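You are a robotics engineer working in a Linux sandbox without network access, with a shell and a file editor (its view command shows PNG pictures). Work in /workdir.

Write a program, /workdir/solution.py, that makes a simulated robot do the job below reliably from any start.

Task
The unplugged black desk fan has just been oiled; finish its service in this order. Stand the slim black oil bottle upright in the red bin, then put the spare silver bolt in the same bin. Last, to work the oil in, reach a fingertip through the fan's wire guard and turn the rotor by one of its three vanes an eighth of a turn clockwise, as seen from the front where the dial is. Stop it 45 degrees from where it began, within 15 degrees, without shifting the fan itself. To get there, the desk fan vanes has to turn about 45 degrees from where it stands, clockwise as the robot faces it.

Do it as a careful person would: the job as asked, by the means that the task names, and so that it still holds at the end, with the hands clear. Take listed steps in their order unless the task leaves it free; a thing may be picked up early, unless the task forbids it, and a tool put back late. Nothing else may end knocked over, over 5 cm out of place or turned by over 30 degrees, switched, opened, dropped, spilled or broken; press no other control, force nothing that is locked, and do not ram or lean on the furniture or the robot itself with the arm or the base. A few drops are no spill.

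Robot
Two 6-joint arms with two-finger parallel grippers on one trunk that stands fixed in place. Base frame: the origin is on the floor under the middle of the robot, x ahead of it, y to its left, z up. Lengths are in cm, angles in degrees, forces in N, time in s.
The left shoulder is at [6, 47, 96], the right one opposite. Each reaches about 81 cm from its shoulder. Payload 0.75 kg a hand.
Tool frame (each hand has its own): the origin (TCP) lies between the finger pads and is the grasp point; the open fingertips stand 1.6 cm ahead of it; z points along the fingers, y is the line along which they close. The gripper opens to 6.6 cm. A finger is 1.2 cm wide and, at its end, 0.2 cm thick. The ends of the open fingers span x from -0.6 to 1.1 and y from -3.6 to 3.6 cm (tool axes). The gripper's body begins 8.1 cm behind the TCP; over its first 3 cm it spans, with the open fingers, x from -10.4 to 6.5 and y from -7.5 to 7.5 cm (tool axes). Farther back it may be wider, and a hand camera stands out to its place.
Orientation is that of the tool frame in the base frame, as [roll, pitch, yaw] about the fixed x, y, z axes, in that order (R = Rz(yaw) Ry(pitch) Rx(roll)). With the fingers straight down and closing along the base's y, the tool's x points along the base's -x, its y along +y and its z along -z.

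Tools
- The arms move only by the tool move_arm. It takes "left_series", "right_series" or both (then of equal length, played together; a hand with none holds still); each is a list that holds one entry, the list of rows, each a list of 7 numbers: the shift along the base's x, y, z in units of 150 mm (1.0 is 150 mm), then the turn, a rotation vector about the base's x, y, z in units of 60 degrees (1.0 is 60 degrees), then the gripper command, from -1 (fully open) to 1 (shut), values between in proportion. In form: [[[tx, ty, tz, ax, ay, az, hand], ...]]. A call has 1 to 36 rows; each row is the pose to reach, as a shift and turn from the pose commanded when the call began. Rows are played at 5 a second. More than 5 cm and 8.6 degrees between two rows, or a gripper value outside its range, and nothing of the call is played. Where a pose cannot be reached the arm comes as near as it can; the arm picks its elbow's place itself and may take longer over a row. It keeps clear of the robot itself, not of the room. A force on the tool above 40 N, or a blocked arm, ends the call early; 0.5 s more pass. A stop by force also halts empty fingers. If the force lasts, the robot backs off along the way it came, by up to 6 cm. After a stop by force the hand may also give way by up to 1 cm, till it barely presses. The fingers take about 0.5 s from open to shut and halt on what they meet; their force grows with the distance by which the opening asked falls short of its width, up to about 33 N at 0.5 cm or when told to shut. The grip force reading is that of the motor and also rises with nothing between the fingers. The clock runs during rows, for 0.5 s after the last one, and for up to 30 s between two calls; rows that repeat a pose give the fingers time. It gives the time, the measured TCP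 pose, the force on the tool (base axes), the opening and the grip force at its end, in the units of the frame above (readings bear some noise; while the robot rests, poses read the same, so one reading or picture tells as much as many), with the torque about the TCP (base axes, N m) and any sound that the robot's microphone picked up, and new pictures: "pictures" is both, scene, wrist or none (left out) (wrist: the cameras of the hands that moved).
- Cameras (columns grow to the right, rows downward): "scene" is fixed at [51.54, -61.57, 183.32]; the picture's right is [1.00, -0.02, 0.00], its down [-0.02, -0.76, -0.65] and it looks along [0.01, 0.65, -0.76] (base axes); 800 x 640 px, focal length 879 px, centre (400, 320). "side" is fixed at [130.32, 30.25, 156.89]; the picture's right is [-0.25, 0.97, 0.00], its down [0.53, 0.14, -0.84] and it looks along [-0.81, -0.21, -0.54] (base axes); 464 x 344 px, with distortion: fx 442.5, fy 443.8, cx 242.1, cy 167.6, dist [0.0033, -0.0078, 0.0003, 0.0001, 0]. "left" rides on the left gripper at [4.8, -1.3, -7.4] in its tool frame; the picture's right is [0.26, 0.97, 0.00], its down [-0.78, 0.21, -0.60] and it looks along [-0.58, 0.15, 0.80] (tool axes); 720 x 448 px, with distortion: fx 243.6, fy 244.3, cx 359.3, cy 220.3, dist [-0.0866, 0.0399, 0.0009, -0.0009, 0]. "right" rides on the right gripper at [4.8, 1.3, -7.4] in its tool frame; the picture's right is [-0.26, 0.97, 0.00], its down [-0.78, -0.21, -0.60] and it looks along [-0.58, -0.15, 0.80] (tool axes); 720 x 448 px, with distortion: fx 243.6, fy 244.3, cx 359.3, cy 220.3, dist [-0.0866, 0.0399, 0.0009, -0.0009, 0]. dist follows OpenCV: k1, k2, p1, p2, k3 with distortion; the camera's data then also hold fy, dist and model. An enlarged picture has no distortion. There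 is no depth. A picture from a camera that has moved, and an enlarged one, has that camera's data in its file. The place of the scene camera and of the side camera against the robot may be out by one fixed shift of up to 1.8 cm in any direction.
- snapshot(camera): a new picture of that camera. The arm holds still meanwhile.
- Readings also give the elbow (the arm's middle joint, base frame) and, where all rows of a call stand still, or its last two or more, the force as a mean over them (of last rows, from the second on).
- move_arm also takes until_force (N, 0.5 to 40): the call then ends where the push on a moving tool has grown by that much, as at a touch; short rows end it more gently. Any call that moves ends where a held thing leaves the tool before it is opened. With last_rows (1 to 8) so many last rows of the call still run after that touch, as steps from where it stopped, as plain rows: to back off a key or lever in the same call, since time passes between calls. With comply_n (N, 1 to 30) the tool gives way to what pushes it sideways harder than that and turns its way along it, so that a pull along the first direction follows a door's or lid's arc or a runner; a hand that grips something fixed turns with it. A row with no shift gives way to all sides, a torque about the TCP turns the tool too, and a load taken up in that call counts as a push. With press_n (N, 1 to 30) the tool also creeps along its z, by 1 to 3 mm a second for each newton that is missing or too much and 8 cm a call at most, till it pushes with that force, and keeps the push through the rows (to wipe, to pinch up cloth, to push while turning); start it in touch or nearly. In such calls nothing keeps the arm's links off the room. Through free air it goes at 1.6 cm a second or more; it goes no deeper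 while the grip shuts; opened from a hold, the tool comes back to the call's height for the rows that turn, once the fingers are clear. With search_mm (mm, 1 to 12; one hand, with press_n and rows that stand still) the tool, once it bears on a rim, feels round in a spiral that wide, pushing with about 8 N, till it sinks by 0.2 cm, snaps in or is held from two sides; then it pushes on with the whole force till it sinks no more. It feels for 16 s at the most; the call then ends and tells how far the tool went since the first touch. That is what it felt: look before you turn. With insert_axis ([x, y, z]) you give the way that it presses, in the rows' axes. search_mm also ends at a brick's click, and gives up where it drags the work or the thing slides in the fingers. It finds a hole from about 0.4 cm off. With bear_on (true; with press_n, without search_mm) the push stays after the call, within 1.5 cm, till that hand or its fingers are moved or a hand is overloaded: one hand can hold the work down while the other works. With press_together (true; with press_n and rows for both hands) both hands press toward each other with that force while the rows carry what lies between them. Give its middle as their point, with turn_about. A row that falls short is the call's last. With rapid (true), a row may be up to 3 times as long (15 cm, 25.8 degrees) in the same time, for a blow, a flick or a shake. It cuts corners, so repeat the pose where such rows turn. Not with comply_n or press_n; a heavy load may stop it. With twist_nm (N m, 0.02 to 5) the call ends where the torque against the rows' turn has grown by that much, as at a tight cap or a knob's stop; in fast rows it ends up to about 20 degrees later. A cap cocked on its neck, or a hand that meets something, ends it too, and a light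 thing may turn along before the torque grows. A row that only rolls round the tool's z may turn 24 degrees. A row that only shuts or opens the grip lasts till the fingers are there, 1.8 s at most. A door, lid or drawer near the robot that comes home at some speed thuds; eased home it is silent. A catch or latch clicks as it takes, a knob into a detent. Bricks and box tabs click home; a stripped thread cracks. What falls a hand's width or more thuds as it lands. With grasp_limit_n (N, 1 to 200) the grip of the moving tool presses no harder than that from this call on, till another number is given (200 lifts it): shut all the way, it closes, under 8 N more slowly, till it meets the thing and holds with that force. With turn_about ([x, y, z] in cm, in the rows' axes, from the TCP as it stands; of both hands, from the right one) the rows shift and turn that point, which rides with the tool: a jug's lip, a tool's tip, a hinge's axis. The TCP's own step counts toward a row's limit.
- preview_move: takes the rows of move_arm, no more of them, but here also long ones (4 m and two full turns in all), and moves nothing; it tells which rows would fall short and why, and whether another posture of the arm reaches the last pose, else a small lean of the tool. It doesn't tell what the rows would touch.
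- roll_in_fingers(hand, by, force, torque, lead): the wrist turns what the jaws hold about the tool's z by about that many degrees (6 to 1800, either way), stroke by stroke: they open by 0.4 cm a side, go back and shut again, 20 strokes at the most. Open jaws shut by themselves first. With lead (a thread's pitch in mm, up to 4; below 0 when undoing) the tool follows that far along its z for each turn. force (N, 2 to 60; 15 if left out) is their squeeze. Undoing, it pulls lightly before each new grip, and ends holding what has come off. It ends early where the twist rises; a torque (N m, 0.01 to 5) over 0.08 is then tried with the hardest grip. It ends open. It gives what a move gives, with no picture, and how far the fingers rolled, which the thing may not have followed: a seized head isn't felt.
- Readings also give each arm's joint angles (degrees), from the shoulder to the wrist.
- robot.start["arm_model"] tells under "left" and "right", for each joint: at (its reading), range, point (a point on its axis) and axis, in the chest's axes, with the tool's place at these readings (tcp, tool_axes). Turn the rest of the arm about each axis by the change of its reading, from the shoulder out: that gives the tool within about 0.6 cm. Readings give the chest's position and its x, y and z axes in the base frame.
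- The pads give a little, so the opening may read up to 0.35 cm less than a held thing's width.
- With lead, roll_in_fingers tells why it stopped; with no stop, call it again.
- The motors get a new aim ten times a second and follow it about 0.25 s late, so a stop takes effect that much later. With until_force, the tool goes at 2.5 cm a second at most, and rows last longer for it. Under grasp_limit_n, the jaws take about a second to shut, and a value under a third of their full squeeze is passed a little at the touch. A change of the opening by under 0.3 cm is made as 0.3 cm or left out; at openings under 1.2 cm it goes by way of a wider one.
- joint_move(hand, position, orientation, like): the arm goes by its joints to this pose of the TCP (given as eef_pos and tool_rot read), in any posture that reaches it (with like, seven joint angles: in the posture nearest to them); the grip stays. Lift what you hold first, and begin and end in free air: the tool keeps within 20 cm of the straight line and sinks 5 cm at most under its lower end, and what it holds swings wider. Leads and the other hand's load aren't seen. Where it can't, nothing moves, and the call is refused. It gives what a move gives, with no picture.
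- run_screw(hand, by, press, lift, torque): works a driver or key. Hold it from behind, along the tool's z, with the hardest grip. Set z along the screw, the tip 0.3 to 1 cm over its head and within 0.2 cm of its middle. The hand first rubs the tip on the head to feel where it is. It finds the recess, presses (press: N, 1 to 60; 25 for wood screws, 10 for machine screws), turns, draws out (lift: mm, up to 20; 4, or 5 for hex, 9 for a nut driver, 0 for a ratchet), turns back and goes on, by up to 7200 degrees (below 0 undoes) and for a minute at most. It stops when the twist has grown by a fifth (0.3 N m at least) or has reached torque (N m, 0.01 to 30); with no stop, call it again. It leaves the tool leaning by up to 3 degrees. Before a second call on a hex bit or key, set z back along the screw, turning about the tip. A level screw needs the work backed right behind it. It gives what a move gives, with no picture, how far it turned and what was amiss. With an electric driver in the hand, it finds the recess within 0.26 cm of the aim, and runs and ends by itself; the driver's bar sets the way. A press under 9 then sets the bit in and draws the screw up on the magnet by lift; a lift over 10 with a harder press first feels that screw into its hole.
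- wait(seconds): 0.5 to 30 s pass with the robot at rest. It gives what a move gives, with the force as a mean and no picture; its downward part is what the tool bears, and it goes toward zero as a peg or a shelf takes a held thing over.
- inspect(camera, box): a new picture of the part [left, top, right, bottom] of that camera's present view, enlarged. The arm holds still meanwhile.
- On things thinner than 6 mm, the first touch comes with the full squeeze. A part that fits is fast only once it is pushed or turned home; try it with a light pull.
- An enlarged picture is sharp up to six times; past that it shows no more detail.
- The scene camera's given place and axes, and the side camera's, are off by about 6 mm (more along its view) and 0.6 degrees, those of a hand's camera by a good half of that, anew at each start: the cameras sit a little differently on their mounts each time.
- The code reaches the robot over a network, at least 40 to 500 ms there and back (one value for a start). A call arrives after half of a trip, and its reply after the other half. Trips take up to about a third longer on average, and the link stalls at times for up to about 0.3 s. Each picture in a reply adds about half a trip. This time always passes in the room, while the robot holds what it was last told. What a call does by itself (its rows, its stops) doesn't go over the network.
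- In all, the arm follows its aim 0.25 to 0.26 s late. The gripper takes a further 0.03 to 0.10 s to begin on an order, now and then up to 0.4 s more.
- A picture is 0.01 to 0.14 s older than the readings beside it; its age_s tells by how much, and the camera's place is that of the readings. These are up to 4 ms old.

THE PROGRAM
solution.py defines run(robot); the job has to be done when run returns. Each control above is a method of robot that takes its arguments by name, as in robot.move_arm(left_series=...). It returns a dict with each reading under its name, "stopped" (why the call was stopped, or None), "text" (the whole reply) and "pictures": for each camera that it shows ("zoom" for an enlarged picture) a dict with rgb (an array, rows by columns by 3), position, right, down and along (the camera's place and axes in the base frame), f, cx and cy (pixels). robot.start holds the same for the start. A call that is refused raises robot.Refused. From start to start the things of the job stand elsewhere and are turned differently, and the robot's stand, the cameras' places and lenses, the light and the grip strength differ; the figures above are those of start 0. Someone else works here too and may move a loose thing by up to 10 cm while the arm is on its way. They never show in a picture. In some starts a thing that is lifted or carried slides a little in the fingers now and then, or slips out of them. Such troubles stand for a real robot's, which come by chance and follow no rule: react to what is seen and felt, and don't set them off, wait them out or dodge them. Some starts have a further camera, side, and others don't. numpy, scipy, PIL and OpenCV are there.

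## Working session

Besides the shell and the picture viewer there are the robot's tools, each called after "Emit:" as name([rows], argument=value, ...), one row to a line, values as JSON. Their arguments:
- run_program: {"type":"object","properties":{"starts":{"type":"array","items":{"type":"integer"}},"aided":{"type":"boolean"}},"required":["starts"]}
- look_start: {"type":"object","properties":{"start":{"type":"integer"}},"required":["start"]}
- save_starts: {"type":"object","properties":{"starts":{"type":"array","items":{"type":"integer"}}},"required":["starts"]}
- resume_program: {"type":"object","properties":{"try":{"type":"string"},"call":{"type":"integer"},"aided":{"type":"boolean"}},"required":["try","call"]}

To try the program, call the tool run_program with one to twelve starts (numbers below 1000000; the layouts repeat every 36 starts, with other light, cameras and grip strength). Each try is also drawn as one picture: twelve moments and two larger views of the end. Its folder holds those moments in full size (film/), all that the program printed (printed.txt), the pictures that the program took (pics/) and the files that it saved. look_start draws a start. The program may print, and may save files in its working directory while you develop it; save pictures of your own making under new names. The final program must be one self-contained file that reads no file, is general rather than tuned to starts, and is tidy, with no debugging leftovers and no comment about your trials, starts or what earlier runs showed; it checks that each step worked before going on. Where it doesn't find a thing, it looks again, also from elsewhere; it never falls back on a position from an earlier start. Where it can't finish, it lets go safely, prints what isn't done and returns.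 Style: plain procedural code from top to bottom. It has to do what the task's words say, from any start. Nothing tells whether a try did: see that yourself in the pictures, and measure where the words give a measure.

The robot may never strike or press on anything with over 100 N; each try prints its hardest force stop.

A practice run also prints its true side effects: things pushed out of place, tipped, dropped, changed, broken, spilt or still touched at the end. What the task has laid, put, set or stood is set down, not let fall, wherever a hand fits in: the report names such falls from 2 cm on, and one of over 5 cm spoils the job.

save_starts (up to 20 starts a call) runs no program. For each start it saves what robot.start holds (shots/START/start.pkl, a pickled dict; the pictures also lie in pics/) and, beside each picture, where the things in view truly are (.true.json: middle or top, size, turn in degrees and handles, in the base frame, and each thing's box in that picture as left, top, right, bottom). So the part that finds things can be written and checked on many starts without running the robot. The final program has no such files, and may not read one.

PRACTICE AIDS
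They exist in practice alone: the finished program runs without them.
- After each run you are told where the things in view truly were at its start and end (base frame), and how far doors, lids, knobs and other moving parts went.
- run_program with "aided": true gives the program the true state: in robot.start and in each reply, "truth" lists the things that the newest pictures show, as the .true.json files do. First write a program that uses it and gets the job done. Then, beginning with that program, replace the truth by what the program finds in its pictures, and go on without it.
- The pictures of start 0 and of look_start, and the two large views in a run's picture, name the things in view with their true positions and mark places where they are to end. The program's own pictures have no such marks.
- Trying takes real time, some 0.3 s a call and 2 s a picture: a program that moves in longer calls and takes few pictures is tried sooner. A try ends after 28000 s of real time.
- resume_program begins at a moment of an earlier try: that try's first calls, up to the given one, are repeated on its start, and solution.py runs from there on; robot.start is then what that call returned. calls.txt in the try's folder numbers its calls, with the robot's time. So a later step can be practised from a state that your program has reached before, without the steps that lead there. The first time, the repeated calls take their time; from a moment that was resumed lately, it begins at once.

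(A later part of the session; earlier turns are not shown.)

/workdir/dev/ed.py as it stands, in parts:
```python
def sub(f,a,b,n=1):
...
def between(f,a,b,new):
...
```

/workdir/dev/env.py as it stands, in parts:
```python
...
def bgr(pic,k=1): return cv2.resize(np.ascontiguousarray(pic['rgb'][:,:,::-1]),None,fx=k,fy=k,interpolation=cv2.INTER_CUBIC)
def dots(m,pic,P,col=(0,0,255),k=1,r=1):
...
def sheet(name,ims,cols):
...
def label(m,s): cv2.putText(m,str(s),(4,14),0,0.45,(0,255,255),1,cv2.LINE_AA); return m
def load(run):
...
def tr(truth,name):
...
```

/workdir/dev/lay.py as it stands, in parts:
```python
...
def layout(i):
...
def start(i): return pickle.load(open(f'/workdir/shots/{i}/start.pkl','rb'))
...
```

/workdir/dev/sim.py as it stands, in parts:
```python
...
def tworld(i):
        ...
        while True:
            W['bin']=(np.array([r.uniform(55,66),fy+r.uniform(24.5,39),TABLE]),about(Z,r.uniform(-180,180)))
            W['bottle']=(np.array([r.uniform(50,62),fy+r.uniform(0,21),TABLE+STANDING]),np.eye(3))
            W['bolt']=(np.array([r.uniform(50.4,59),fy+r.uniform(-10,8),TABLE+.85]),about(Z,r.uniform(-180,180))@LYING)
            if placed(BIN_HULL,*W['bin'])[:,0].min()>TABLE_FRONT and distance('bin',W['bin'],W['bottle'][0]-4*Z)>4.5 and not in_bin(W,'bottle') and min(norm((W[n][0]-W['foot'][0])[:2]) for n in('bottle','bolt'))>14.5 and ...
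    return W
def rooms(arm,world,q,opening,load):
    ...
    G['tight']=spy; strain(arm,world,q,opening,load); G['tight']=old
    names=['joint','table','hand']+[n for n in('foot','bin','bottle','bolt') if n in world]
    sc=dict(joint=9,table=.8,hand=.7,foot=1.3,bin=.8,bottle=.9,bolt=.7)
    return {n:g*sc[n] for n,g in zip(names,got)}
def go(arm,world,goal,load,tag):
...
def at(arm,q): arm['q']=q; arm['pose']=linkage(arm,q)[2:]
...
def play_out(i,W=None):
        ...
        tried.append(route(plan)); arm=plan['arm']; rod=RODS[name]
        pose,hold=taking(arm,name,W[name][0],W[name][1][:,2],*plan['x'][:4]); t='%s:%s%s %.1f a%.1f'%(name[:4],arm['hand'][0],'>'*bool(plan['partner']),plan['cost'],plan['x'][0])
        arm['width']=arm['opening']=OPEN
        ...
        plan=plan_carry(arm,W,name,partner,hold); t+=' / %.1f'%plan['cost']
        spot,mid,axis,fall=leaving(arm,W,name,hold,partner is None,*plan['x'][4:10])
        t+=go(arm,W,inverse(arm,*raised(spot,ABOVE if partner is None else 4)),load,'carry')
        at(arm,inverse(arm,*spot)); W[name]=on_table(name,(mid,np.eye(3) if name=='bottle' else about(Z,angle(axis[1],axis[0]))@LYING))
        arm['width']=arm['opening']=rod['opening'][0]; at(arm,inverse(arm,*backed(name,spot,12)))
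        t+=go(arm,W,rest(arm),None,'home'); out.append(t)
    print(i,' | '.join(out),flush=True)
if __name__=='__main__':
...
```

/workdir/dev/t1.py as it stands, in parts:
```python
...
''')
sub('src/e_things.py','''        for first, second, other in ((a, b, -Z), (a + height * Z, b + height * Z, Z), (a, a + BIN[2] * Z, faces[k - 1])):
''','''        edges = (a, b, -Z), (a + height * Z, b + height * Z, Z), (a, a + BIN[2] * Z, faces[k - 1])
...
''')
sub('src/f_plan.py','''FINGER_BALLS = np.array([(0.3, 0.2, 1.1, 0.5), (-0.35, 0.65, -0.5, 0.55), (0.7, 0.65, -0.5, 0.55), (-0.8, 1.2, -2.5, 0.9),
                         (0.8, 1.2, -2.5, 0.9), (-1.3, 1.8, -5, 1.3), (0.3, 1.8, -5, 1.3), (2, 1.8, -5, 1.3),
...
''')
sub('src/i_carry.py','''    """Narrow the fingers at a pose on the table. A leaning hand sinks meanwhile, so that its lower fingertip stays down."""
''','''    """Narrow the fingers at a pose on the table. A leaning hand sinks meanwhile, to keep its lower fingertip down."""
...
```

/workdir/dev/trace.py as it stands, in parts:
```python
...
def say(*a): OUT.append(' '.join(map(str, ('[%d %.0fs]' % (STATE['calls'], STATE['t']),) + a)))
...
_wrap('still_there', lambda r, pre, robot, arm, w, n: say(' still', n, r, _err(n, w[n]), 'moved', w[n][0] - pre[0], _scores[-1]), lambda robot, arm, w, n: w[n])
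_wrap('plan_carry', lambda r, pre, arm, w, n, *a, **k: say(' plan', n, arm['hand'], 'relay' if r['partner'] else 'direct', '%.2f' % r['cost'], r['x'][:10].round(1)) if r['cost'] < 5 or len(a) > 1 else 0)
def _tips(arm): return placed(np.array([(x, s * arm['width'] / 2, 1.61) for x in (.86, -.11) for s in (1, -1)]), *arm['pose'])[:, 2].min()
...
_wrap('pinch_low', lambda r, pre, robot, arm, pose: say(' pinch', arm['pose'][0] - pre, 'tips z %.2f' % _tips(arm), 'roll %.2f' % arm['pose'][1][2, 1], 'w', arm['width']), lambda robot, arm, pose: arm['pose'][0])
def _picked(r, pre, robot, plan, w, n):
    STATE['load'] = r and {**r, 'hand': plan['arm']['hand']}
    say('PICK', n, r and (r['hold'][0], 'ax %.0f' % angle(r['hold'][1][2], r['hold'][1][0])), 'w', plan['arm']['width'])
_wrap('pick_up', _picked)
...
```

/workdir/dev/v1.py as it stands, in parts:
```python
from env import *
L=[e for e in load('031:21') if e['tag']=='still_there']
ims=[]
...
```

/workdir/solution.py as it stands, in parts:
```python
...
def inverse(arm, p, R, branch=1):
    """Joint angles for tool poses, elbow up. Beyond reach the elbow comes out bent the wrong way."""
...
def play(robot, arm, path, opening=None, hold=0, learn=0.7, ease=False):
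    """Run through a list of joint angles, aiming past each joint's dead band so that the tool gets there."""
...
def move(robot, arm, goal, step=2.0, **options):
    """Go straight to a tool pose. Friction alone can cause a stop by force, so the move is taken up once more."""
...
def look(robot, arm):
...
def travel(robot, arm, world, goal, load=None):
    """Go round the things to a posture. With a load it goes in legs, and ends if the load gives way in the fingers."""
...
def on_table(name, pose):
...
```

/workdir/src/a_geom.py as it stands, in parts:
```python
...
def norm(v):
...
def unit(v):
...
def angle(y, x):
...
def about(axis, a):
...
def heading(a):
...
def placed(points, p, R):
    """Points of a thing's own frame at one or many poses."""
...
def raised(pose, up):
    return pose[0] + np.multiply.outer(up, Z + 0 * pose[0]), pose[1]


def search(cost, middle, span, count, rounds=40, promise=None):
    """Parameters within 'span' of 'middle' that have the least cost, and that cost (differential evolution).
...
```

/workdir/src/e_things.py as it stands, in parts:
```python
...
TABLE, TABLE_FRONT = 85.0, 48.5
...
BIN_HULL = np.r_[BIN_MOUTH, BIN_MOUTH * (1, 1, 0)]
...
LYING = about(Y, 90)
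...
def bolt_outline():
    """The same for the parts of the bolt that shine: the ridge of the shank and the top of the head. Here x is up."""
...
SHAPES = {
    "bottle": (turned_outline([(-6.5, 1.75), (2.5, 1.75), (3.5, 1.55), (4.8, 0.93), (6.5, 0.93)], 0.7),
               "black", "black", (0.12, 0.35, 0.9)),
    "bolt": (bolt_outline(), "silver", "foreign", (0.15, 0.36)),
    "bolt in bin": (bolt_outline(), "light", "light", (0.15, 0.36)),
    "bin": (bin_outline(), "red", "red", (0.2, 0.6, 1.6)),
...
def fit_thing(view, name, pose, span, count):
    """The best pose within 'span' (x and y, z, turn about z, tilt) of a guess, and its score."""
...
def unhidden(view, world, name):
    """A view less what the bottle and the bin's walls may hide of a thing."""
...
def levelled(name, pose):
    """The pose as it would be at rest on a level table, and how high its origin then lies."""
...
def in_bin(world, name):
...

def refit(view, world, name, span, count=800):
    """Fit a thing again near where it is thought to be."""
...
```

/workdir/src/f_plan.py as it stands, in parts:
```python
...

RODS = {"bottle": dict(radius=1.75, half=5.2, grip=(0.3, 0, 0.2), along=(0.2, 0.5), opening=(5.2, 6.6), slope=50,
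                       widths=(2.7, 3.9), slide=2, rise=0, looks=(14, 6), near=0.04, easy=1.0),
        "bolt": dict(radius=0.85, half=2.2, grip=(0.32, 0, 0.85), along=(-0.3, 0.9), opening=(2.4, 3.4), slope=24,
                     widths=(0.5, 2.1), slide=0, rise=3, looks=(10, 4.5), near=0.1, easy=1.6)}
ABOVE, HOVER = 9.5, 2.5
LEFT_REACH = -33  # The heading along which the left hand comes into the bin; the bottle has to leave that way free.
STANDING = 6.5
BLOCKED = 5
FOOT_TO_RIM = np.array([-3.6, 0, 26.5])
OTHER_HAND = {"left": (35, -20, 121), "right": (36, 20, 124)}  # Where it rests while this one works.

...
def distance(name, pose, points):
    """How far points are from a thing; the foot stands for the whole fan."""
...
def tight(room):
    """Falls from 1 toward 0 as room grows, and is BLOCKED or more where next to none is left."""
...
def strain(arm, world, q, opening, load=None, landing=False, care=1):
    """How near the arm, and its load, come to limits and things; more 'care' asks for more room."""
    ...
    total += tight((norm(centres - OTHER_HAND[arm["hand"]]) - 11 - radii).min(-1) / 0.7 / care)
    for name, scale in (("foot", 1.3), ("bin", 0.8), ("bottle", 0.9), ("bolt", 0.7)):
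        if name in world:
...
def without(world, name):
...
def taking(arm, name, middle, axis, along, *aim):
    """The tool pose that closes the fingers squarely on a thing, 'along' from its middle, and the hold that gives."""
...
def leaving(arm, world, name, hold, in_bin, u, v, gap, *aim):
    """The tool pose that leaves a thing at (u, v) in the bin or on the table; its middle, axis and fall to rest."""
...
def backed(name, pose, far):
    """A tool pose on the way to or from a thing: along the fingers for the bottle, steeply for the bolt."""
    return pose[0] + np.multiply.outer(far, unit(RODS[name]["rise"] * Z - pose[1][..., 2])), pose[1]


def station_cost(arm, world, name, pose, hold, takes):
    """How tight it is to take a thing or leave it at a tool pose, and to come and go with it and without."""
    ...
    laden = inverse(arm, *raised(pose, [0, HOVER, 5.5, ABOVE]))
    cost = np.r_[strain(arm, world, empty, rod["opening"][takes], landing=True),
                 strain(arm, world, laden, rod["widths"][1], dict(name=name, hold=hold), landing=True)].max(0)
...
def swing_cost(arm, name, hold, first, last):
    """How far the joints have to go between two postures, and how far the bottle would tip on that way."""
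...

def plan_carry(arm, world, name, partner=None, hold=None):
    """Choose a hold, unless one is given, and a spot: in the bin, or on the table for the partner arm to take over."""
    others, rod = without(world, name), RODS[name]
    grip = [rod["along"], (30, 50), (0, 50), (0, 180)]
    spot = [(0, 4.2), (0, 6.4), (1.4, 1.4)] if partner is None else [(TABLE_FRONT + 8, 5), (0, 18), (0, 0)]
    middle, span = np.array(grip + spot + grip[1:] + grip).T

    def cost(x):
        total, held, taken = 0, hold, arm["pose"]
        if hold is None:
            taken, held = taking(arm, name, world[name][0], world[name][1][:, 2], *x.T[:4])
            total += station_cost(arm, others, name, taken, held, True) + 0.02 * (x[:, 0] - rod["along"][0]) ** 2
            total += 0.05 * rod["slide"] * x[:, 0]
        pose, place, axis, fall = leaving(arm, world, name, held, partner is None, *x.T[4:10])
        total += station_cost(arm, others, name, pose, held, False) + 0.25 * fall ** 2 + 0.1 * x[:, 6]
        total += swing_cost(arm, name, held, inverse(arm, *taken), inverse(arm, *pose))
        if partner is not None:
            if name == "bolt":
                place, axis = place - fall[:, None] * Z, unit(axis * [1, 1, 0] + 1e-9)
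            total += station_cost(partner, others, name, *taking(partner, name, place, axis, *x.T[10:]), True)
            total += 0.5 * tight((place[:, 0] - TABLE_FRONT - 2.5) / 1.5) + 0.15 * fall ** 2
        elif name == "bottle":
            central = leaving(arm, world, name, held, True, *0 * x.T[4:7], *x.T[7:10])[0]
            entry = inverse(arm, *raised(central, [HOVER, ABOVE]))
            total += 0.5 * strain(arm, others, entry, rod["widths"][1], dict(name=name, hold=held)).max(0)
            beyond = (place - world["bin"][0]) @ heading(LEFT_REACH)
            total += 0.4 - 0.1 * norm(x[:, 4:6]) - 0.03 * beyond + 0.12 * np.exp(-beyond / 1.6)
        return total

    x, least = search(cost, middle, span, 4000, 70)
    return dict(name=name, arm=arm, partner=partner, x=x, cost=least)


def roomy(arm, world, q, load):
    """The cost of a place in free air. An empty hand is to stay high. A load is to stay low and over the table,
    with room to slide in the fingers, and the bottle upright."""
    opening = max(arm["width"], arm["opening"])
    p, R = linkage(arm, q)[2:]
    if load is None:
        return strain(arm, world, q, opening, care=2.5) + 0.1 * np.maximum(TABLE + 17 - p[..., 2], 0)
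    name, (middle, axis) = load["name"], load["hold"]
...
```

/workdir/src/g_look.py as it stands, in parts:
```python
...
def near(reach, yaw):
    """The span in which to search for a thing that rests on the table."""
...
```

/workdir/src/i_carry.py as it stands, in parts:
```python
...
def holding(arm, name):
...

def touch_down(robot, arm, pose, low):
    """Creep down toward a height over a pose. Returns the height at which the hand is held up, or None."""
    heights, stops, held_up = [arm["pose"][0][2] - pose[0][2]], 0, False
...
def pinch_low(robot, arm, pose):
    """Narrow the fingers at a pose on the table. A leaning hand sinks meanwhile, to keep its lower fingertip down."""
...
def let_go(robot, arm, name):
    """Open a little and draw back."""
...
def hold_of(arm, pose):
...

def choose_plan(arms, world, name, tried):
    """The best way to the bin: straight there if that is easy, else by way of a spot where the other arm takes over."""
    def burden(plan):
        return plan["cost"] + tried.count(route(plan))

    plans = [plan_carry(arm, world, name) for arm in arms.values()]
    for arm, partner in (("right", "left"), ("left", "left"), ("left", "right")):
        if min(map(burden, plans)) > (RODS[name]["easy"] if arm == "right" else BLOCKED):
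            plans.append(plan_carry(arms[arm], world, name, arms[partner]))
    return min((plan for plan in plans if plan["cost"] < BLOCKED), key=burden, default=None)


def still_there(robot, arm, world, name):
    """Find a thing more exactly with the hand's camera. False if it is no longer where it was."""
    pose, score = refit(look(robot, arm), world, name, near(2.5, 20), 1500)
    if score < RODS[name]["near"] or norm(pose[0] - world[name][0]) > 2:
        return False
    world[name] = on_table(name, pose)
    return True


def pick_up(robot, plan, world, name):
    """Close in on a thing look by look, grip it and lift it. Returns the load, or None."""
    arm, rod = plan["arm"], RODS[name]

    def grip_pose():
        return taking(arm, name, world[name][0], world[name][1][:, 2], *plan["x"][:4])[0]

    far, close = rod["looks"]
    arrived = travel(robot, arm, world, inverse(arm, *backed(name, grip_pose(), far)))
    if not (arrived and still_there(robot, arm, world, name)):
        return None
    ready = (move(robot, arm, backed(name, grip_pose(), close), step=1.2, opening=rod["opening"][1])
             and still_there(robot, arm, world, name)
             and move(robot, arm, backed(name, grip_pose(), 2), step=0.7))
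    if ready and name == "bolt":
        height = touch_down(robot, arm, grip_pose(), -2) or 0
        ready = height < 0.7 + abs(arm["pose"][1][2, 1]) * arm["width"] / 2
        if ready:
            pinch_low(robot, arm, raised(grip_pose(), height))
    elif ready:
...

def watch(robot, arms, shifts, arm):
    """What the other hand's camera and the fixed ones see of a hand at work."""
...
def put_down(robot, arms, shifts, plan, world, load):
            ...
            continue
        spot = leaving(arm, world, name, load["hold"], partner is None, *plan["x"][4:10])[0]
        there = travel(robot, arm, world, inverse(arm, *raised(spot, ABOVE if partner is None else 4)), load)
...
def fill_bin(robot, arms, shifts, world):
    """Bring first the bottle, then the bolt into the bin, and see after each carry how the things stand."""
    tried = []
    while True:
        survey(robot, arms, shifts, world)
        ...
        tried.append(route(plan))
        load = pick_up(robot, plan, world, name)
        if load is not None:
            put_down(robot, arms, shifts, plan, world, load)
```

View /workdir/v/a.png

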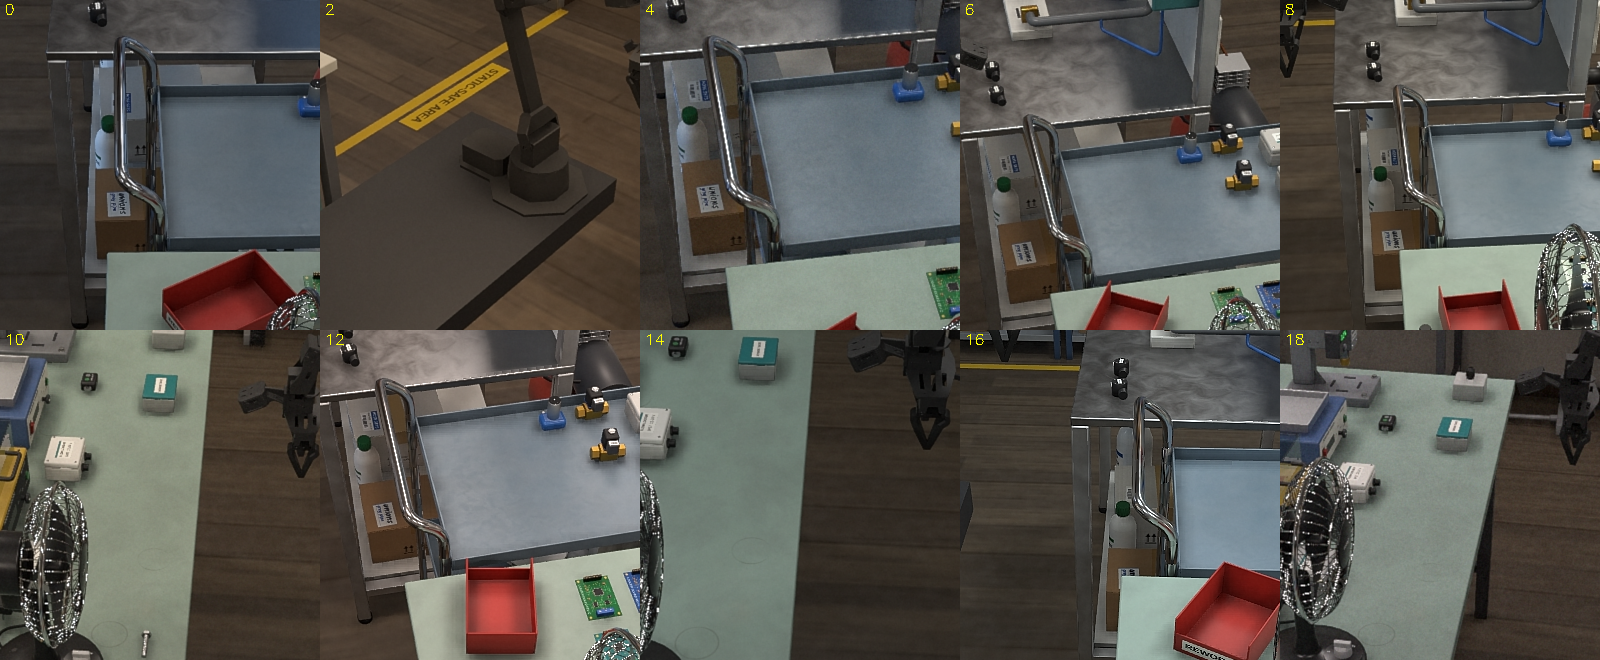

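View /workdir/v/b.png

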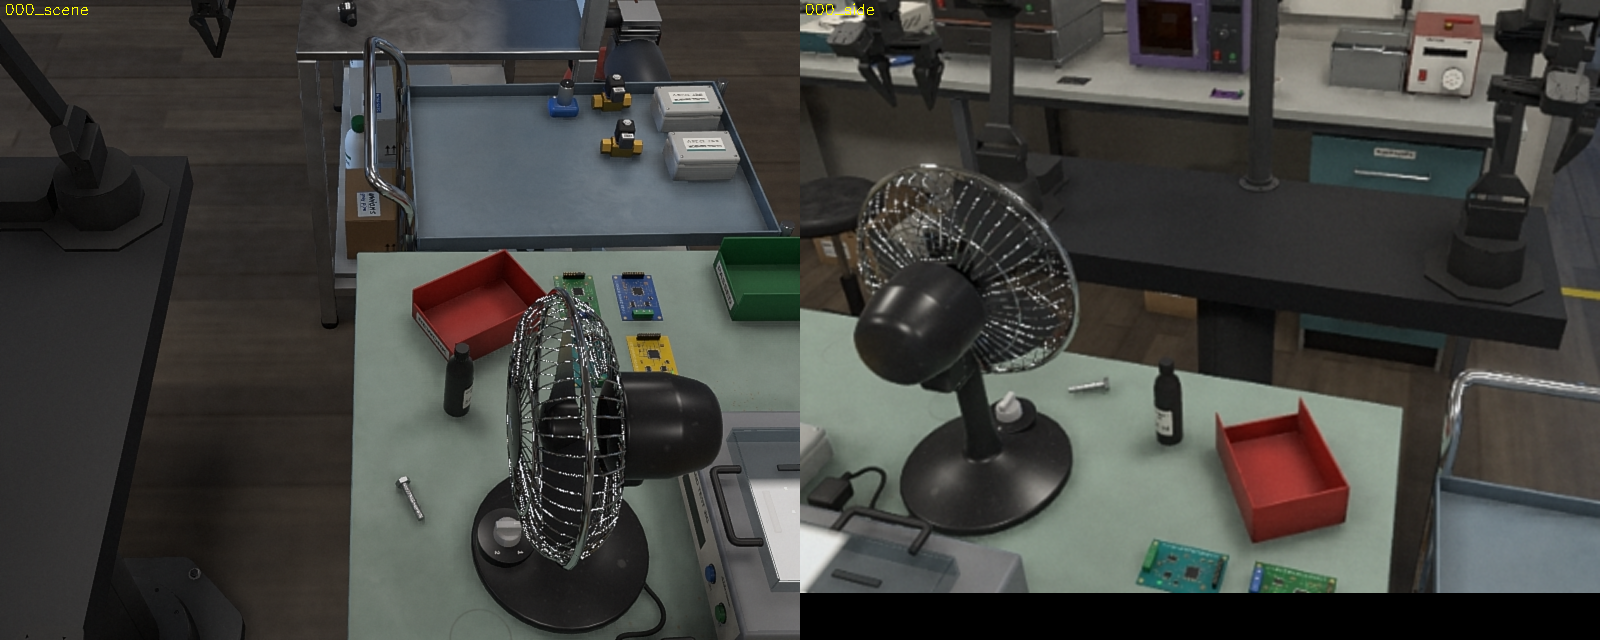

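```bash
cd /workdir/dev; cat > c1.py <<'EOF'
from env import *
s=lay.start(0); P=s['pictures']
def ray(p,u): return p['position'],unit(p['along']+(u[0]-p['cx'])/p['f']*p['right']+(u[1]-p['cy'])/p.get('fy',p['f'])*p['down'])
def tri(rs):
    A=sum(np.eye(3)-np.outer(d,d) for o,d in rs); b=sum((np.eye(3)-np.outer(d,d))@o for o,d in rs); x=np.linalg.solve(A,b); return x,[norm(np.cross(x-o,d)) for o,d in rs]
k=800/464
print('fan',lay.layout(0)['fan']['centre'])
print('bend',tri([ray(P['scene'],(374,176)),ray(P['side'],(668/k,379/k))]))
print('post',tri([ray(P['scene'],(407,205)),ray(P['side'],(648/k,440/k))]))
print('tray',tri([ray(P['scene'],(414,236)),ray(P['side'],(642/k,484/k))]))
print('corner',tri([ray(P['scene'],(357,253)),ray(P['side'],(602/k,408/k))]))
for i in (0,4,6,8,12,16): print(i,lay.layout(i)['fan']['centre'])
H=tri([ray(P['scene'],(374,176)),ray(P['side'],(668/k,379/k))])[0]-lay.layout(0)['fan']['centre']; print(H)
ims=[]
for i in (0,4,6,8,12,16):
    p=lay.start(i)['pictures']['scene']; m=bgr(p); f=np.array(lay.layout(i)['fan']['centre'])
    dots(m,p,f+H+np.outer(np.arange(0,45,3),Y),r=2); ims.append(label(m[0:330,250:570].copy(),i))
sheet('a',ims,6)
EOF
python3 c1.py
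```

```text
fan [69.3, -15.0, 111.5]
bend (array([50.01, 42.53, 95.65]), [np.float64(0.6330414537568341), np.float64(0.633041453756845)])
post (array([55.31, 41.28, 90.29]), [np.float64(1.08174517592239), np.float64(1.081745175922399)])
tray (array([56.44, 41.51, 83.57]), [np.float64(0.9232628614497702), np.float64(0.9232628614497541)])
corner (array([47.11, 35.31, 86.56]), [np.float64(0.4836407016460139), np.float64(0.48364070164601114)])
0 [69.3, -15.0, 111.5]
4 [69.3, -15.0, 111.5]
6 [69.3, -20.0, 111.5]
8 [69.3, -20.0, 111.5]
12 [69.3, -20.0, 111.5]
16 [69.3, -20.0, 111.5]
[-19.29  57.53 -15.85]
```

View /workdir/v/a.png

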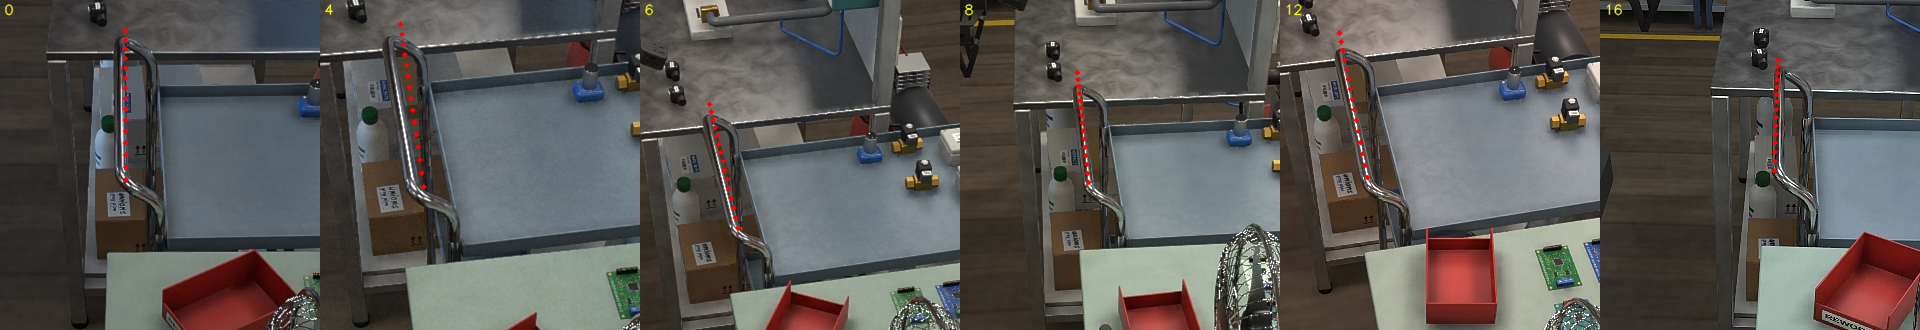

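```bash
cd /workdir/dev; cat > c2.py <<'EOF'
from env import *
import glob
G=strain.__globals__
SHAPES['near']=(bolt_outline(),'silver','silver',(0.15,0.36))
rows=[]
for d in sorted(glob.glob('/workdir/runs/0[23][791]_start*/log.pkl')):
    if not d.split('/')[-2][:3] in ('027','029','031'): continue
    run=d.split('/')[-2].replace('_start',':')
    for e in load(run):
        if e['tag']!='still_there' or 'bolt' not in e['world'] or e.get('hand') is None: continue
        W=e['world']; v=e['view']; t=tr(e['truth'],'bolt')
        p=e['arms'][e['hand']]['pose'][0]
        if t is None or norm(p-W['bolt'][0])>13 or ('bottle' in W and not in_bin(W,'bottle')) or in_bin(W,'bolt'): continue
        c=np.array(t['centre']); o=[]
        u=unhidden(v,W,'bolt')
        for shape in ('bolt','near'):
            pose,s=fit_thing(u,shape,levelled('bolt',W['bolt'])[0],near(2.5,20),1500)
            o+=[s,norm((pose[0]-c)[:2])]
        off=(W['bolt'][0]+np.array([0,6*np.sign(-5-W['bolt'][0][1]),0])*np.sign(np.random.rand()-.2),W['bolt'][1])
        neg=fit_thing(u,'near',off,near(2.5,20),1500)[1]
        rows.append(o+[neg,norm((W['bolt'][0]-c)[:2])])
        if o[0]<.15 or o[2]<.2 or o[3]>.6 or neg>.1: print(run,e['call'],e['hand'],np.array(rows[-1]),flush=True)
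A=np.array(rows); ok=A[:,-1]<1.2; print(len(A),ok.sum()); print(np.percentile(A[ok],[0,5,50,95,100],axis=0))
EOF
timeout 570 python3 c2.py
```

```text
027:232 125 left [ 0.38  0.71  0.45  0.7  -0.08  0.7 ]
027:232 127 left [0.54 0.67 0.61 0.71 0.06 0.71]
027:269 112 right [ 0.12  0.48  0.22  0.4  -0.07  0.34]
027:306 79 right [ 0.66  0.71  0.66  0.71 -0.15  0.7 ]
027:306 81 right [ 0.61  0.77  0.62  0.77 -0.08  0.71]
027:306 123 left [ 0.41  0.8   0.43  0.75 -0.08  0.79]
027:306 125 left [ 0.38  0.81  0.43  0.74 -0.08  0.8 ]
027:324 78 right [0.58 0.86 0.59 0.94 0.02 1.06]
027:324 80 right [0.54 0.86 0.54 0.98 0.07 0.86]
027:365 76 right [ 0.43  0.64  0.59  0.69 -0.1   0.68]
027:365 78 right [-0.09  9.36 -0.09  9.38 -0.09  7.06]
027:365 130 left [ 0.46  0.71  0.52  0.71 -0.08  0.61]
027:365 132 left [ 0.45  0.69  0.53  0.71 -0.08  0.71]
027:406 109 right [0.55 0.67 0.55 0.67 0.02 0.8 ]
027:406 111 right [0.54 0.67 0.54 0.67 0.04 0.67]
027:45 152 left [-0.11  4.45 -0.09  3.28 -0.08  5.54]
027:451 111 right [ 0.43  0.62  0.45  0.67 -0.04  0.42]
027:451 113 right [-0.03  4.61 -0.04  4.53 -0.07  5.33]
027:451 124 right [ 0.44  0.58  0.45  0.68 -0.02  0.1 ]
027:451 126 right [ 0.31  0.56  0.35  0.66 -0.06  0.58]
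027:451 166 left [0.46 0.52 0.55 0.61 0.02 0.48]
027:83 77 right [0.63 1.08 0.63 1.19 0.06 1.01]
027:83 79 right [0.57 1.04 0.57 1.12 0.13 1.08]
027:83 118 left [ 0.49  1.    0.51  0.98 -0.08  1.09]
027:83 120 left [ 0.48  0.98  0.53  0.97 -0.08  1.  ]
029:160 130 left [ 0.26  0.7   0.3   0.72 -0.08  0.55]
029:234 89 right [ 0.59  0.83  0.58  0.81 -0.14  0.7 ]
029:234 91 right [ 0.58  0.85  0.59  0.83 -0.08  0.83]
029:234 134 left [ 0.44  0.72  0.45  0.67 -0.08  0.79]
029:234 136 left [ 0.43  0.74  0.45  0.66 -0.08  0.72]
029:264 130 left [-0.1   9.61 -0.1   9.59 -0.08  9.06]
029:269 162 left [-0.09 11.24 -0.08  7.99  0.48  8.82]
029:299 119 right [ 0.53  1.19  0.54  1.31 -0.    1.33]
029:299 121 right [0.48 1.19 0.47 1.32 0.07 1.19]
029:299 160 left [ 0.31  1.09  0.38  1.07 -0.04  1.32]
029:299 162 left [ 0.33  1.1   0.4   1.06 -0.04  1.09]
029:306 87 right [ 0.65  0.74  0.65  0.73 -0.14  0.69]
029:306 89 right [ 0.63  0.79  0.63  0.79 -0.11  0.74]
029:306 131 left [ 0.42  0.68  0.44  0.65 -0.08  0.64]
029:306 133 left [ 0.36  0.69  0.41  0.64 -0.08  0.68]
029:360 84 right [0.56 0.57 0.57 0.65 0.01 0.61]
029:360 86 right [0.54 0.61 0.51 0.72 0.09 0.57]
029:360 128 left [0.36 0.59 0.4  0.61 0.02 0.45]
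029:81 117 right [ 0.48  0.74  0.48  0.74 -0.01  0.9 ]
029:81 119 right [0.49 0.76 0.49 0.77 0.02 0.74]
029:81 162 left [-0.09  3.99 -0.09  4.02  0.42  6.17]
029:81 173 right [ 0.51  0.64  0.5   0.61 -0.17  0.98]
029:81 175 right [ 0.41  0.65  0.44  0.65 -0.07  0.64]
029:81 216 left [ 0.35  0.69  0.44  0.64 -0.08  0.75]
031:21 213 left [ 0.08  0.22  0.28  0.21 -0.11  0.29]
031:21 226 left [ 0.11  0.3   0.29  0.24 -0.08  0.23]
031:21 250 left [ 0.04  0.23  0.29  0.97 -0.06  0.11]
031:21 263 left [ 0.05  0.14  0.26  0.92 -0.07  0.1 ]
031:21 276 left [ 0.04  0.17  0.28  1.   -0.08  0.1 ]
031:21 287 left [ 0.15  0.13  0.38  0.14 -0.07  0.12]
031:21 289 left [ 0.05  0.15  0.31  0.91 -0.06  0.13]
031:21 300 left [ 0.15  0.07  0.36  0.05 -0.12  0.07]
031:21 302 left [ 0.03  0.21  0.29  0.87 -0.09  0.07]
031:21 313 left [ 0.12  0.11  0.35  0.1  -0.11  0.11]
031:21 315 left [ 0.08  0.15  0.29  0.14 -0.09  0.11]
031:21 342 left [ 0.06  0.19  0.31  0.96 -0.07  0.11]
031:21 355 left [ 0.05  0.2   0.32  0.95 -0.07  0.11]
143 135
[[ 0.03  0.07  0.22  0.05 -0.17  0.02]
 [ 0.07  0.11  0.29  0.13 -0.14  0.1 ]
 [ 0.42  0.45  0.47  0.47 -0.08  0.45]
 [ 0.59  0.86  0.61  0.97  0.06  0.99]
 [ 0.66  1.19  0.66  1.32  0.13  1.19]]
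```

```bash
cd /workdir/dev; cat > t4.py <<'EOF'
from ed import *
# close look
sub('src/e_things.py','''    "bolt in bin": (bolt_outline()''','''    "bolt in shade": (bolt_outline(), "silver", "silver", (0.15, 0.36)),
    "bolt in bin": (bolt_outline()''')
between('src/e_things.py','def refit(',None,'''def refit(view, world, name, span, count=800, shaded=False):
    """Fit a thing again near where it is thought to be, which may be in the hand's shade."""
    shape = name
    if name == "bolt" and (shaded or in_bin(world, name)):
        shape = "bolt in bin" if in_bin(world, name) else "bolt in shade"
    return fit_thing(unhidden(view, world, name), shape, levelled(name, world[name])[0], span, count)


''')
sub('src/a_geom.py','''    return pose[0] + np.multiply.outer(up, Z + 0 * pose[0]), pose[1]''','''    return pose[0] + np.multiply.outer(up, Z), pose[1]''')
between('src/f_plan.py','RODS = {','LEFT_REACH','''RODS = {"bottle": dict(radius=1.75, half=5.2, grip=(0.3, 0, 0.2), along=(0.2, 0.5), opening=(5.2, 6.6), slope=50,
                       widths=(2.7, 3.9), slide=2, rise=0, looks=(14, 6), near=0.04, easy=1.0, above=9.5, gap=0),
        "bolt": dict(radius=0.85, half=2.2, grip=(0.32, 0, 0.85), along=(-0.3, 0.9), opening=(2.4, 3.4), slope=24,
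                     widths=(0.5, 2.1), slide=0, rise=3, looks=(10, 4.5), near=0.15, easy=1.6, above=8.5, gap=3.6)}
LONGEST_FALL = 4.3
''')
sub('src/f_plan.py','BLOCKED = 5\n','BLOCKED = 10\n')
sub('src/f_plan.py','''OTHER_HAND = {''','''CART = np.array([48, 30, 97.5])  # Beyond this corner, to the left and below, may stand the cart at the table's end.
OTHER_HAND = {''')
sub('src/f_plan.py','''    for name, scale in (("foot", 1.3)''','''    total += tight((norm(np.maximum((CART - centres) * [1, 1, -1], 0)) - radii).min(-1) / 0.7 / care)
    for name, scale in (("foot", 1.3)''')
between('src/f_plan.py','def station_cost(','    cost = np.r_[strain','''def station_cost(arm, world, name, pose, hold, takes, gap=0):
    """How tight it is to take a thing or leave it at a tool pose, and to come and go with it and without."""
    R, rod = pose[1], RODS[name]
    empty = inverse(arm, *backed(name, pose, np.c_[[0, 2.5, 5, 8, 12]]))
    laden = inverse(arm, *raised(pose, np.c_[[0, 0.27, 0.6, 1]] * (rod["above"] - gap)))
''')
sub('src/f_plan.py','''    return pose[0] + np.multiply.outer(far, unit(RODS[name]["rise"] * Z - pose[1][..., 2])), pose[1]''','''    return pose[0] + np.expand_dims(far, -1) * unit(RODS[name]["rise"] * Z - pose[1][..., 2]), pose[1]''')
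between('src/f_plan.py','def plan_carry(','def roomy(','''def plan_carry(arm, world, name, partner=None, hold=None):
    """Choose a hold, unless one is given, and a spot: in the bin, or on the table for the partner arm to take over."""
    others, rod = without(world, name), RODS[name]
    grip = [rod["along"], (30, 50), (0, 50), (0, 180)]
    in_the_bin = [(0, 4.2), (0, 6.4), (rod["gap"] / 2, rod["gap"] / 2)]
    on_the_table = [(TABLE_FRONT + 8, 5), (0, 15), (0, 0)]
    middle, span = np.array(grip + (on_the_table if partner else in_the_bin) + grip[1:] + grip).T

    def carry(x):
        taken, held = arm["pose"], hold
        if hold is None:
            taken, held = taking(arm, name, world[name][0], world[name][1][:, 2], *x.T[:4])
        return taken, held, *leaving(arm, world, name, held, partner is None, *x.T[4:10])

    def cost(x):
        taken, held, pose, place, axis, fall = carry(x)
        total = station_cost(arm, others, name, pose, held, False, x[:, 6]) + 0.1 * x[:, 6]
        total += 0.25 * fall ** 2 + BLOCKED * (fall > LONGEST_FALL)
        total += swing_cost(arm, name, held, inverse(arm, *taken), inverse(arm, *pose))
        if hold is None:
            total += station_cost(arm, others, name, taken, held, True) + 0.02 * (x[:, 0] - rod["along"][0]) ** 2
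            total += 0.05 * rod["slide"] * x[:, 0]
        if partner:
            if name == "bolt":
                place, axis = place - fall[:, None] * Z, unit(axis * [1, 1, 0] + 1e-9)
            total += station_cost(partner, others, name, *taking(partner, name, place, axis, *x.T[10:]), True)
            total += 0.5 * tight((place[:, 0] - TABLE_FRONT - 2.5) / 1.5) + 0.15 * fall ** 2
        elif name == "bottle":
            beyond = (place - world["bin"][0]) @ heading(LEFT_REACH)
            total += 0.5 - 0.1 * norm(x[:, 4:6]) - 0.03 * beyond + 0.12 * np.exp(-beyond / 1.6)
        return total

    x, least = search(cost, middle, span, 4000, 70)
    _, _, pose, place, axis, fall = carry(x)
    R = np.eye(3) if name == "bottle" else about(Z, angle(axis[1], axis[0])) @ LYING
    return dict(name=name, arm=arm, partner=partner, cost=least, grip=x[:4], spot=pose, gap=x[6], fall=fall,
                rest=on_table(name, (place, R)))


''')
between('src/i_carry.py','def choose_plan(','def watch(','''def choose_plan(arms, world, name, tried):
    """The best way to the bin: straight there, or by way of a spot on the table if both legs are then easier."""
    def burden(plan):
        return plan["cost"] + tried.count(route(plan))

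    plans = [plan_carry(arm, world, name) for arm in arms.values()]
    for arm, partner, limit in (("right", "left", RODS[name]["easy"]), ("left", "left", 5), ("left", "right", 6)):
        if min(map(burden, plans)) > limit:
            relay = plan_carry(arms[arm], world, name, arms[partner])
            onward = plan_carry(arms[partner], {**world, name: relay["rest"]}, name)
            plans.append({**relay, "cost": max(relay["cost"], onward["cost"]) + 0.3})
    return min((plan for plan in plans if plan["cost"] < BLOCKED), key=burden, default=None)


def still_there(robot, arm, world, name):
    """Find a thing more exactly with the hand's camera. False if it does not show where it was."""
    pose, score = refit(look(robot, arm), world, name, near(2.5, 20), 1500, shaded=True)
    if score < RODS[name]["near"] or norm(pose[0] - world[name][0]) > 2:
        return False
    world[name] = on_table(name, pose)
    return True


def pick_up(robot, plan, world, name, confirmed):
    """Close in on a thing look by look, grip it and lift it. Returns the load, or None.
    A thing whose place two surveys have 'confirmed' is taken even if the hand's own camera misses it."""
    arm, rod = plan["arm"], RODS[name]

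    def grip_pose():
        return taking(arm, name, world[name][0], world[name][1][:, 2], *plan["grip"])[0]

    far, close = rod["looks"]
    arrived = travel(robot, arm, world, inverse(arm, *backed(name, grip_pose(), far)))
    if not (arrived and (still_there(robot, arm, world, name) or confirmed)):
        return None
    ready = (move(robot, arm, backed(name, grip_pose(), close), step=1.2, opening=rod["opening"][1])
             and (still_there(robot, arm, world, name) or confirmed)
             and move(robot, arm, backed(name, grip_pose(), 2), step=0.7))
    if ready and name == "bolt":
        height = touch_down(robot, arm, grip_pose(), -2) or 0
        ready = height < 0.7 + abs(arm["pose"][1][2, 1]) * arm["width"] / 2
        if ready:
            pinch_low(robot, arm, raised(grip_pose(), height))
    elif ready:
        ready = move(robot, arm, grip_pose(), step=0.5)
    if ready:
        load = dict(name=name, hold=hold_of(arm, world[name]))
        play(robot, arm, [arm["q"]], opening=0, hold=3, learn=0)
        if holding(arm, name):
            move(robot, arm, raised(arm["pose"], 3), step=0.7, learn=0)
        if holding(arm, name):
            return load
    let_go(robot, arm, name)
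    return None


''')
between('src/i_carry.py','''        spot = leaving(arm''','''    else:
        touch_down''','''        spot = plan["spot"]
        over = raised(spot, 4 if partner else RODS[name]["above"] - plan["gap"])
        there = travel(robot, arm, world, inverse(arm, *over), load)
        if not still_held(robot, arm, load):
            return
        if not there or partner is None and bin_moved(watch(robot, arms, shifts, arm), shifts, world):
            continue
        height = touch_down(robot, arm, spot, -3 if name == "bottle" or partner else -1)
        if height is None or height < min(2.5, LONGEST_FALL - plan["fall"]) or partner:
            break
        move(robot, arm, over, step=0.8, learn=0)
''')
sub('src/i_carry.py','''    tried = []
    while True:''','''    tried, last_seen = [], np.zeros(3)
    while True:''')
sub('src/i_carry.py','''        load = pick_up(robot, plan, world, name)
''','''        confirmed, last_seen = norm(world[name][0] - last_seen) < 1, world[name][0]
        load = pick_up(robot, plan, world, name, confirmed)
''')
# dev
sub('dev/trace.py',"""'%.2f' % r['cost'], r['x'][:10].round(1)) if r['cost'] < 5 or len(a) > 1 else 0)""","""'%.2f' % r['cost'], 'grip', r['grip'], 'rest', r['rest'][0], 'gap %.1f fall %.1f slope %.0f' % (r['gap'], r['fall'], np.degrees(np.arccos(-r['spot'][1][2, 2])))) if r['cost'] < BLOCKED or len(a) > 1 else 0)""")
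sub('dev/trace.py',"def _picked(r, pre, robot, plan, w, n):","def _picked(r, pre, robot, plan, w, n, conf):")
sub('dev/trace.py',"say('PICK', n, r","say('PICK', n, plan['arm']['hand'], '>' * bool(plan['partner']), 'conf' * bool(conf), r")
sub('dev/sim.py',"names=['joint','table','hand']+","names=['joint','table','hand','cart']+")
sub('dev/sim.py',"hand=.7,","hand=.7,cart=.7,")
sub('dev/sim.py',"*plan['x'][:4])","*plan['grip'])")
sub('dev/sim.py',"plan['x'][0])","plan['grip'][0])")
sub('dev/sim.py',"""        spot,mid,axis,fall=leaving(arm,W,name,hold,partner is None,*plan['x'][4:10])
        t+=go(arm,W,inverse(arm,*raised(spot,ABOVE if partner is None else 4)),load,'carry')
        at(arm,inverse(arm,*spot)); W[name]=on_table(name,(mid,np.eye(3) if name=='bottle' else about(Z,angle(axis[1],axis[0]))@LYING))
""","""        spot=plan['spot']; t+=' f%.1f'%plan['fall']*int(plan['fall']>1.5)
        t+=go(arm,W,inverse(arm,*raised(spot,rod['above']-plan['gap'] if partner is None else 4)),load,'carry')
        at(arm,inverse(arm,*spot)); W[name]=plan['rest']
""")
sub('dev/sim.py',"r.uniform(55,66),fy+r.uniform(24.5,39)","r.uniform(55,66) if i<1000 else r.uniform(63,70),fy+(r.uniform(24.5,41) if i<1000 else r.uniform(19,32))")
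sub('dev/sim.py',"if placed(BIN_HULL,*W['bin'])[:,0].min()>TABLE_FRONT and","if distance('bin',W['bin'],W['foot'][0])>11 and placed(BIN_HULL,*W['bin'])[:,0].min()>TABLE_FRONT and")
sub('dev/sim.py',"print(i,' | '","print(i,W['bin'][0][:2].round(),'%.0f'%(angle(*W['bin'][1][1::-1,0])%180),'f%.0f'%W['foot'][0][1],' | '")
EOF
python3 t4.py; cd ..; ./mk.sh; grep -n -E 'ABOVE|HOVER|\["x"\]' solution.py; cd dev; export OMP_NUM_THREADS=1 OPENBLAS_NUM_THREADS=1; (timeout 560 python3 sim.py 0 20 > /tmp/s0.txt 2>&1 &  timeout 560 python3 sim.py 1000 1016 > /tmp/s1.txt 2>&1; wait); cat /tmp/s0.txt /tmp/s1.txt
```

```text
1311 solution.py
0 [66. 21.] 120 f-15 bott:l 1.0 a0.7 / 0.3 | bolt:r> 1.8 a0.6 / 0.8 | bolt:l 1.4 a-1.2 / 1.1
1 [55. 13.] 121 f-20 bott:l 0.7 a0.7 / 0.2 | bolt:r> 1.6 a-0.6 / 1.2 | bolt:l 1.2 a-1.2 / 0.5
2 [61. 18.] 135 f-20 bott:l 0.9 a0.7 / 0.3 | bolt:r> 1.4 a0.6 / 0.9 | bolt:l 1.0 a0.6 / 0.6
3 [57. 13.] 113 f-25 bott:r 0.9 a0.5 / 0.7 | bolt:r> 1.7 a-0.2 / 1.2 | bolt:l 1.4 a-1.2 / 0.6
4 [61. 10.] 118 f-15 bott:r 1.0 a0.6 / 0.6 | bolt:r> 2.4 a0.3 / 1.0 | bolt:l 2.2 a-1.2 / 1.5 f1.9
5 [58.  6.] 71 f-25 bott:r 0.8 a0.7 / 0.4 | bolt:r> 2.4 a0.1 / 1.8 | bolt:l 2.1 a-0.6 / 0.8
6 [60. 16.] 149 f-20 bott:r> 1.0 a-0.3 / 0.4 | bott:l 0.6 a0.7 / 0.3 | bolt:r> 1.5 a0.6 / 0.9 | bolt:l 1.2 a0.6 / 0.7 [carry 42 bin 1.4 bottle 1.7]
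7 [55.  8.] 134 f-20 bott:r 0.7 a0.2 / 0.5 | bolt:r> 2.4 a-0.1 / 1.6 | bolt:l 2.1 a-1.2 / 0.8
8 [60.  5.] 5 f-20 bott:r 0.8 a0.7 / 0.5 | bolt:r> 3.1 a-0.2 / 1.3 | bolt:l 2.3 a0.5 / 1.7 f2.1 [carry 125 bin 0.5 bottle 1.5]
9 [56. 16.] 146 f-20 bott:r> 0.9 a-0.3 / 0.4 | bott:l 0.6 a0.7 / 0.3 | bolt:r> 1.9 a-0.3 / 1.0 | bolt:l 1.1 a-1.2 / 0.6
10 [66. 13.] 101 f-20 bott:r> 1.1 a-0.3 / 0.4 | bott:l 0.8 a0.7 / 0.4 | bolt:r> 3.0 a-1.2 / 0.8 | bolt:l 1.5 a0.2 / 1.5
11 [66. 19.] 172 f-15 bott:r> 0.9 a-0.3 / 0.4 | bott:l 0.6 a-0.0 / 0.4 | bolt:r> 2.3 a0.6 / 0.8 | bolt:l 1.8 a-1.2 / 1.5 f2.0
12 [63. 20.] 169 f-20 bott:l 0.6 a-0.2 / 0.3 | bolt:r> 2.1 a-1.2 / 0.8 | bolt:l 1.9 a-0.8 / 1.2 [carry 39 bottle 0.5] [home 44 joint 1.9]
13 [61.  5.] 102 f-20 bott:r 1.0 a0.5 / 0.7 | bolt:r> 3.1 a-0.3 / 1.6 | bolt:r> 3.7 a0.6 / 1.4 | bolt:l> 5.3 a0.6 / 0.3 [carry 49 bin 1.7] | bolt:l 4.1 a0.5 / 2.1 f2.0
14 [66.  9.] 93 f-20 bott:l 1.0 a0.6 / 0.5 [home 97 cart 1.6] | NOPLAN bolt
1000 [67. 12.] 170 f-15 bott:l 0.9 a0.7 / 0.5 | bolt:r> 3.0 a-1.2 / 0.8 | bolt:l 3.6 a0.6 / 2.1 f2.1
1001 [66. 11.] 23 f-20 bott:r> 1.1 a-0.3 / 0.4 | bott:l 0.8 a0.7 / 0.4 | bolt:r> 2.3 a0.6 / 0.9 | bolt:l 2.0 a-1.2 / 1.7 f2.0
1002 [66.  4.] 89 f-20 bott:r 1.4 a0.7 / 1.0 | bolt:r> 3.6 a0.6 / 0.9 | bolt:r> 3.5 a0.5 / 0.8 | bolt:l> 4.4 a-1.2 / 0.2 | NOPLAN bolt
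1003 [70.  3.] 78 f-25 bott:l 2.0 a0.7 / 1.3 | NOPLAN bolt
1004 [63.  6.] 50 f-15 bott:l 1.3 a-0.0 / 0.9 | bolt:r> 3.1 a-1.2 / 1.0 | bolt:l 2.8 a-1.2 / 2.1 f2.1
1005 [64.  6.] 103 f-25 bott:r> 1.2 a-0.3 / 0.6 | bott:l 1.1 a0.2 / 0.6 | bolt:r> 2.7 a-1.2 / 1.0 | bolt:l 2.5 a-1.2 / 1.9 f2.2
1006 [65.  7.] 107 f-20 bott:l 1.1 a0.1 / 0.8 | bolt:r> 3.1 a-1.1 / 0.8 | bolt:l 2.9 a-1.2 / 2.0 f2.2
1007 [63. 10.] 51 f-20 bott:l 1.1 a0.5 / 0.5 | bolt:r> 2.4 a0.6 [to 91 foot 1.8] / 0.9 | bolt:l 2.0 a-0.1 / 1.1
1008 [65.  4.] 68 f-20 bott:r 1.5 a0.7 / 1.1 | NOPLAN bolt
1009 [63.  3.] 18 f-20 bott:r 0.8 a0.7 / 0.5 | bolt:r> 2.9 a-1.2 / 0.9 | bolt:l 2.6 a-1.2 / 2.0 f2.2 [carry 145 bin 1.2]
1010 [66.  5.] 77 f-20 bott:r 1.6 a0.5 / 1.2 | NOPLAN bolt
1011 [65. 11.] 77 f-15 bott:r> 1.1 a-0.3 / 0.4 | bott:l 0.8 a0.7 / 0.5 | bolt:r> 2.0 a0.6 / 0.9 | bolt:l 2.0 a-0.3 / 0.9
1012 [65.  9.] 86 f-20 bott:r> 1.4 a-0.3 / 0.4 | bott:l 1.1 a-0.1 / 0.9 | bolt:r> 3.6 a0.6 / 0.9 | bolt:l 3.1 a-1.2 / 2.3 f1.9 [carry 147 bottle 1.1]
```

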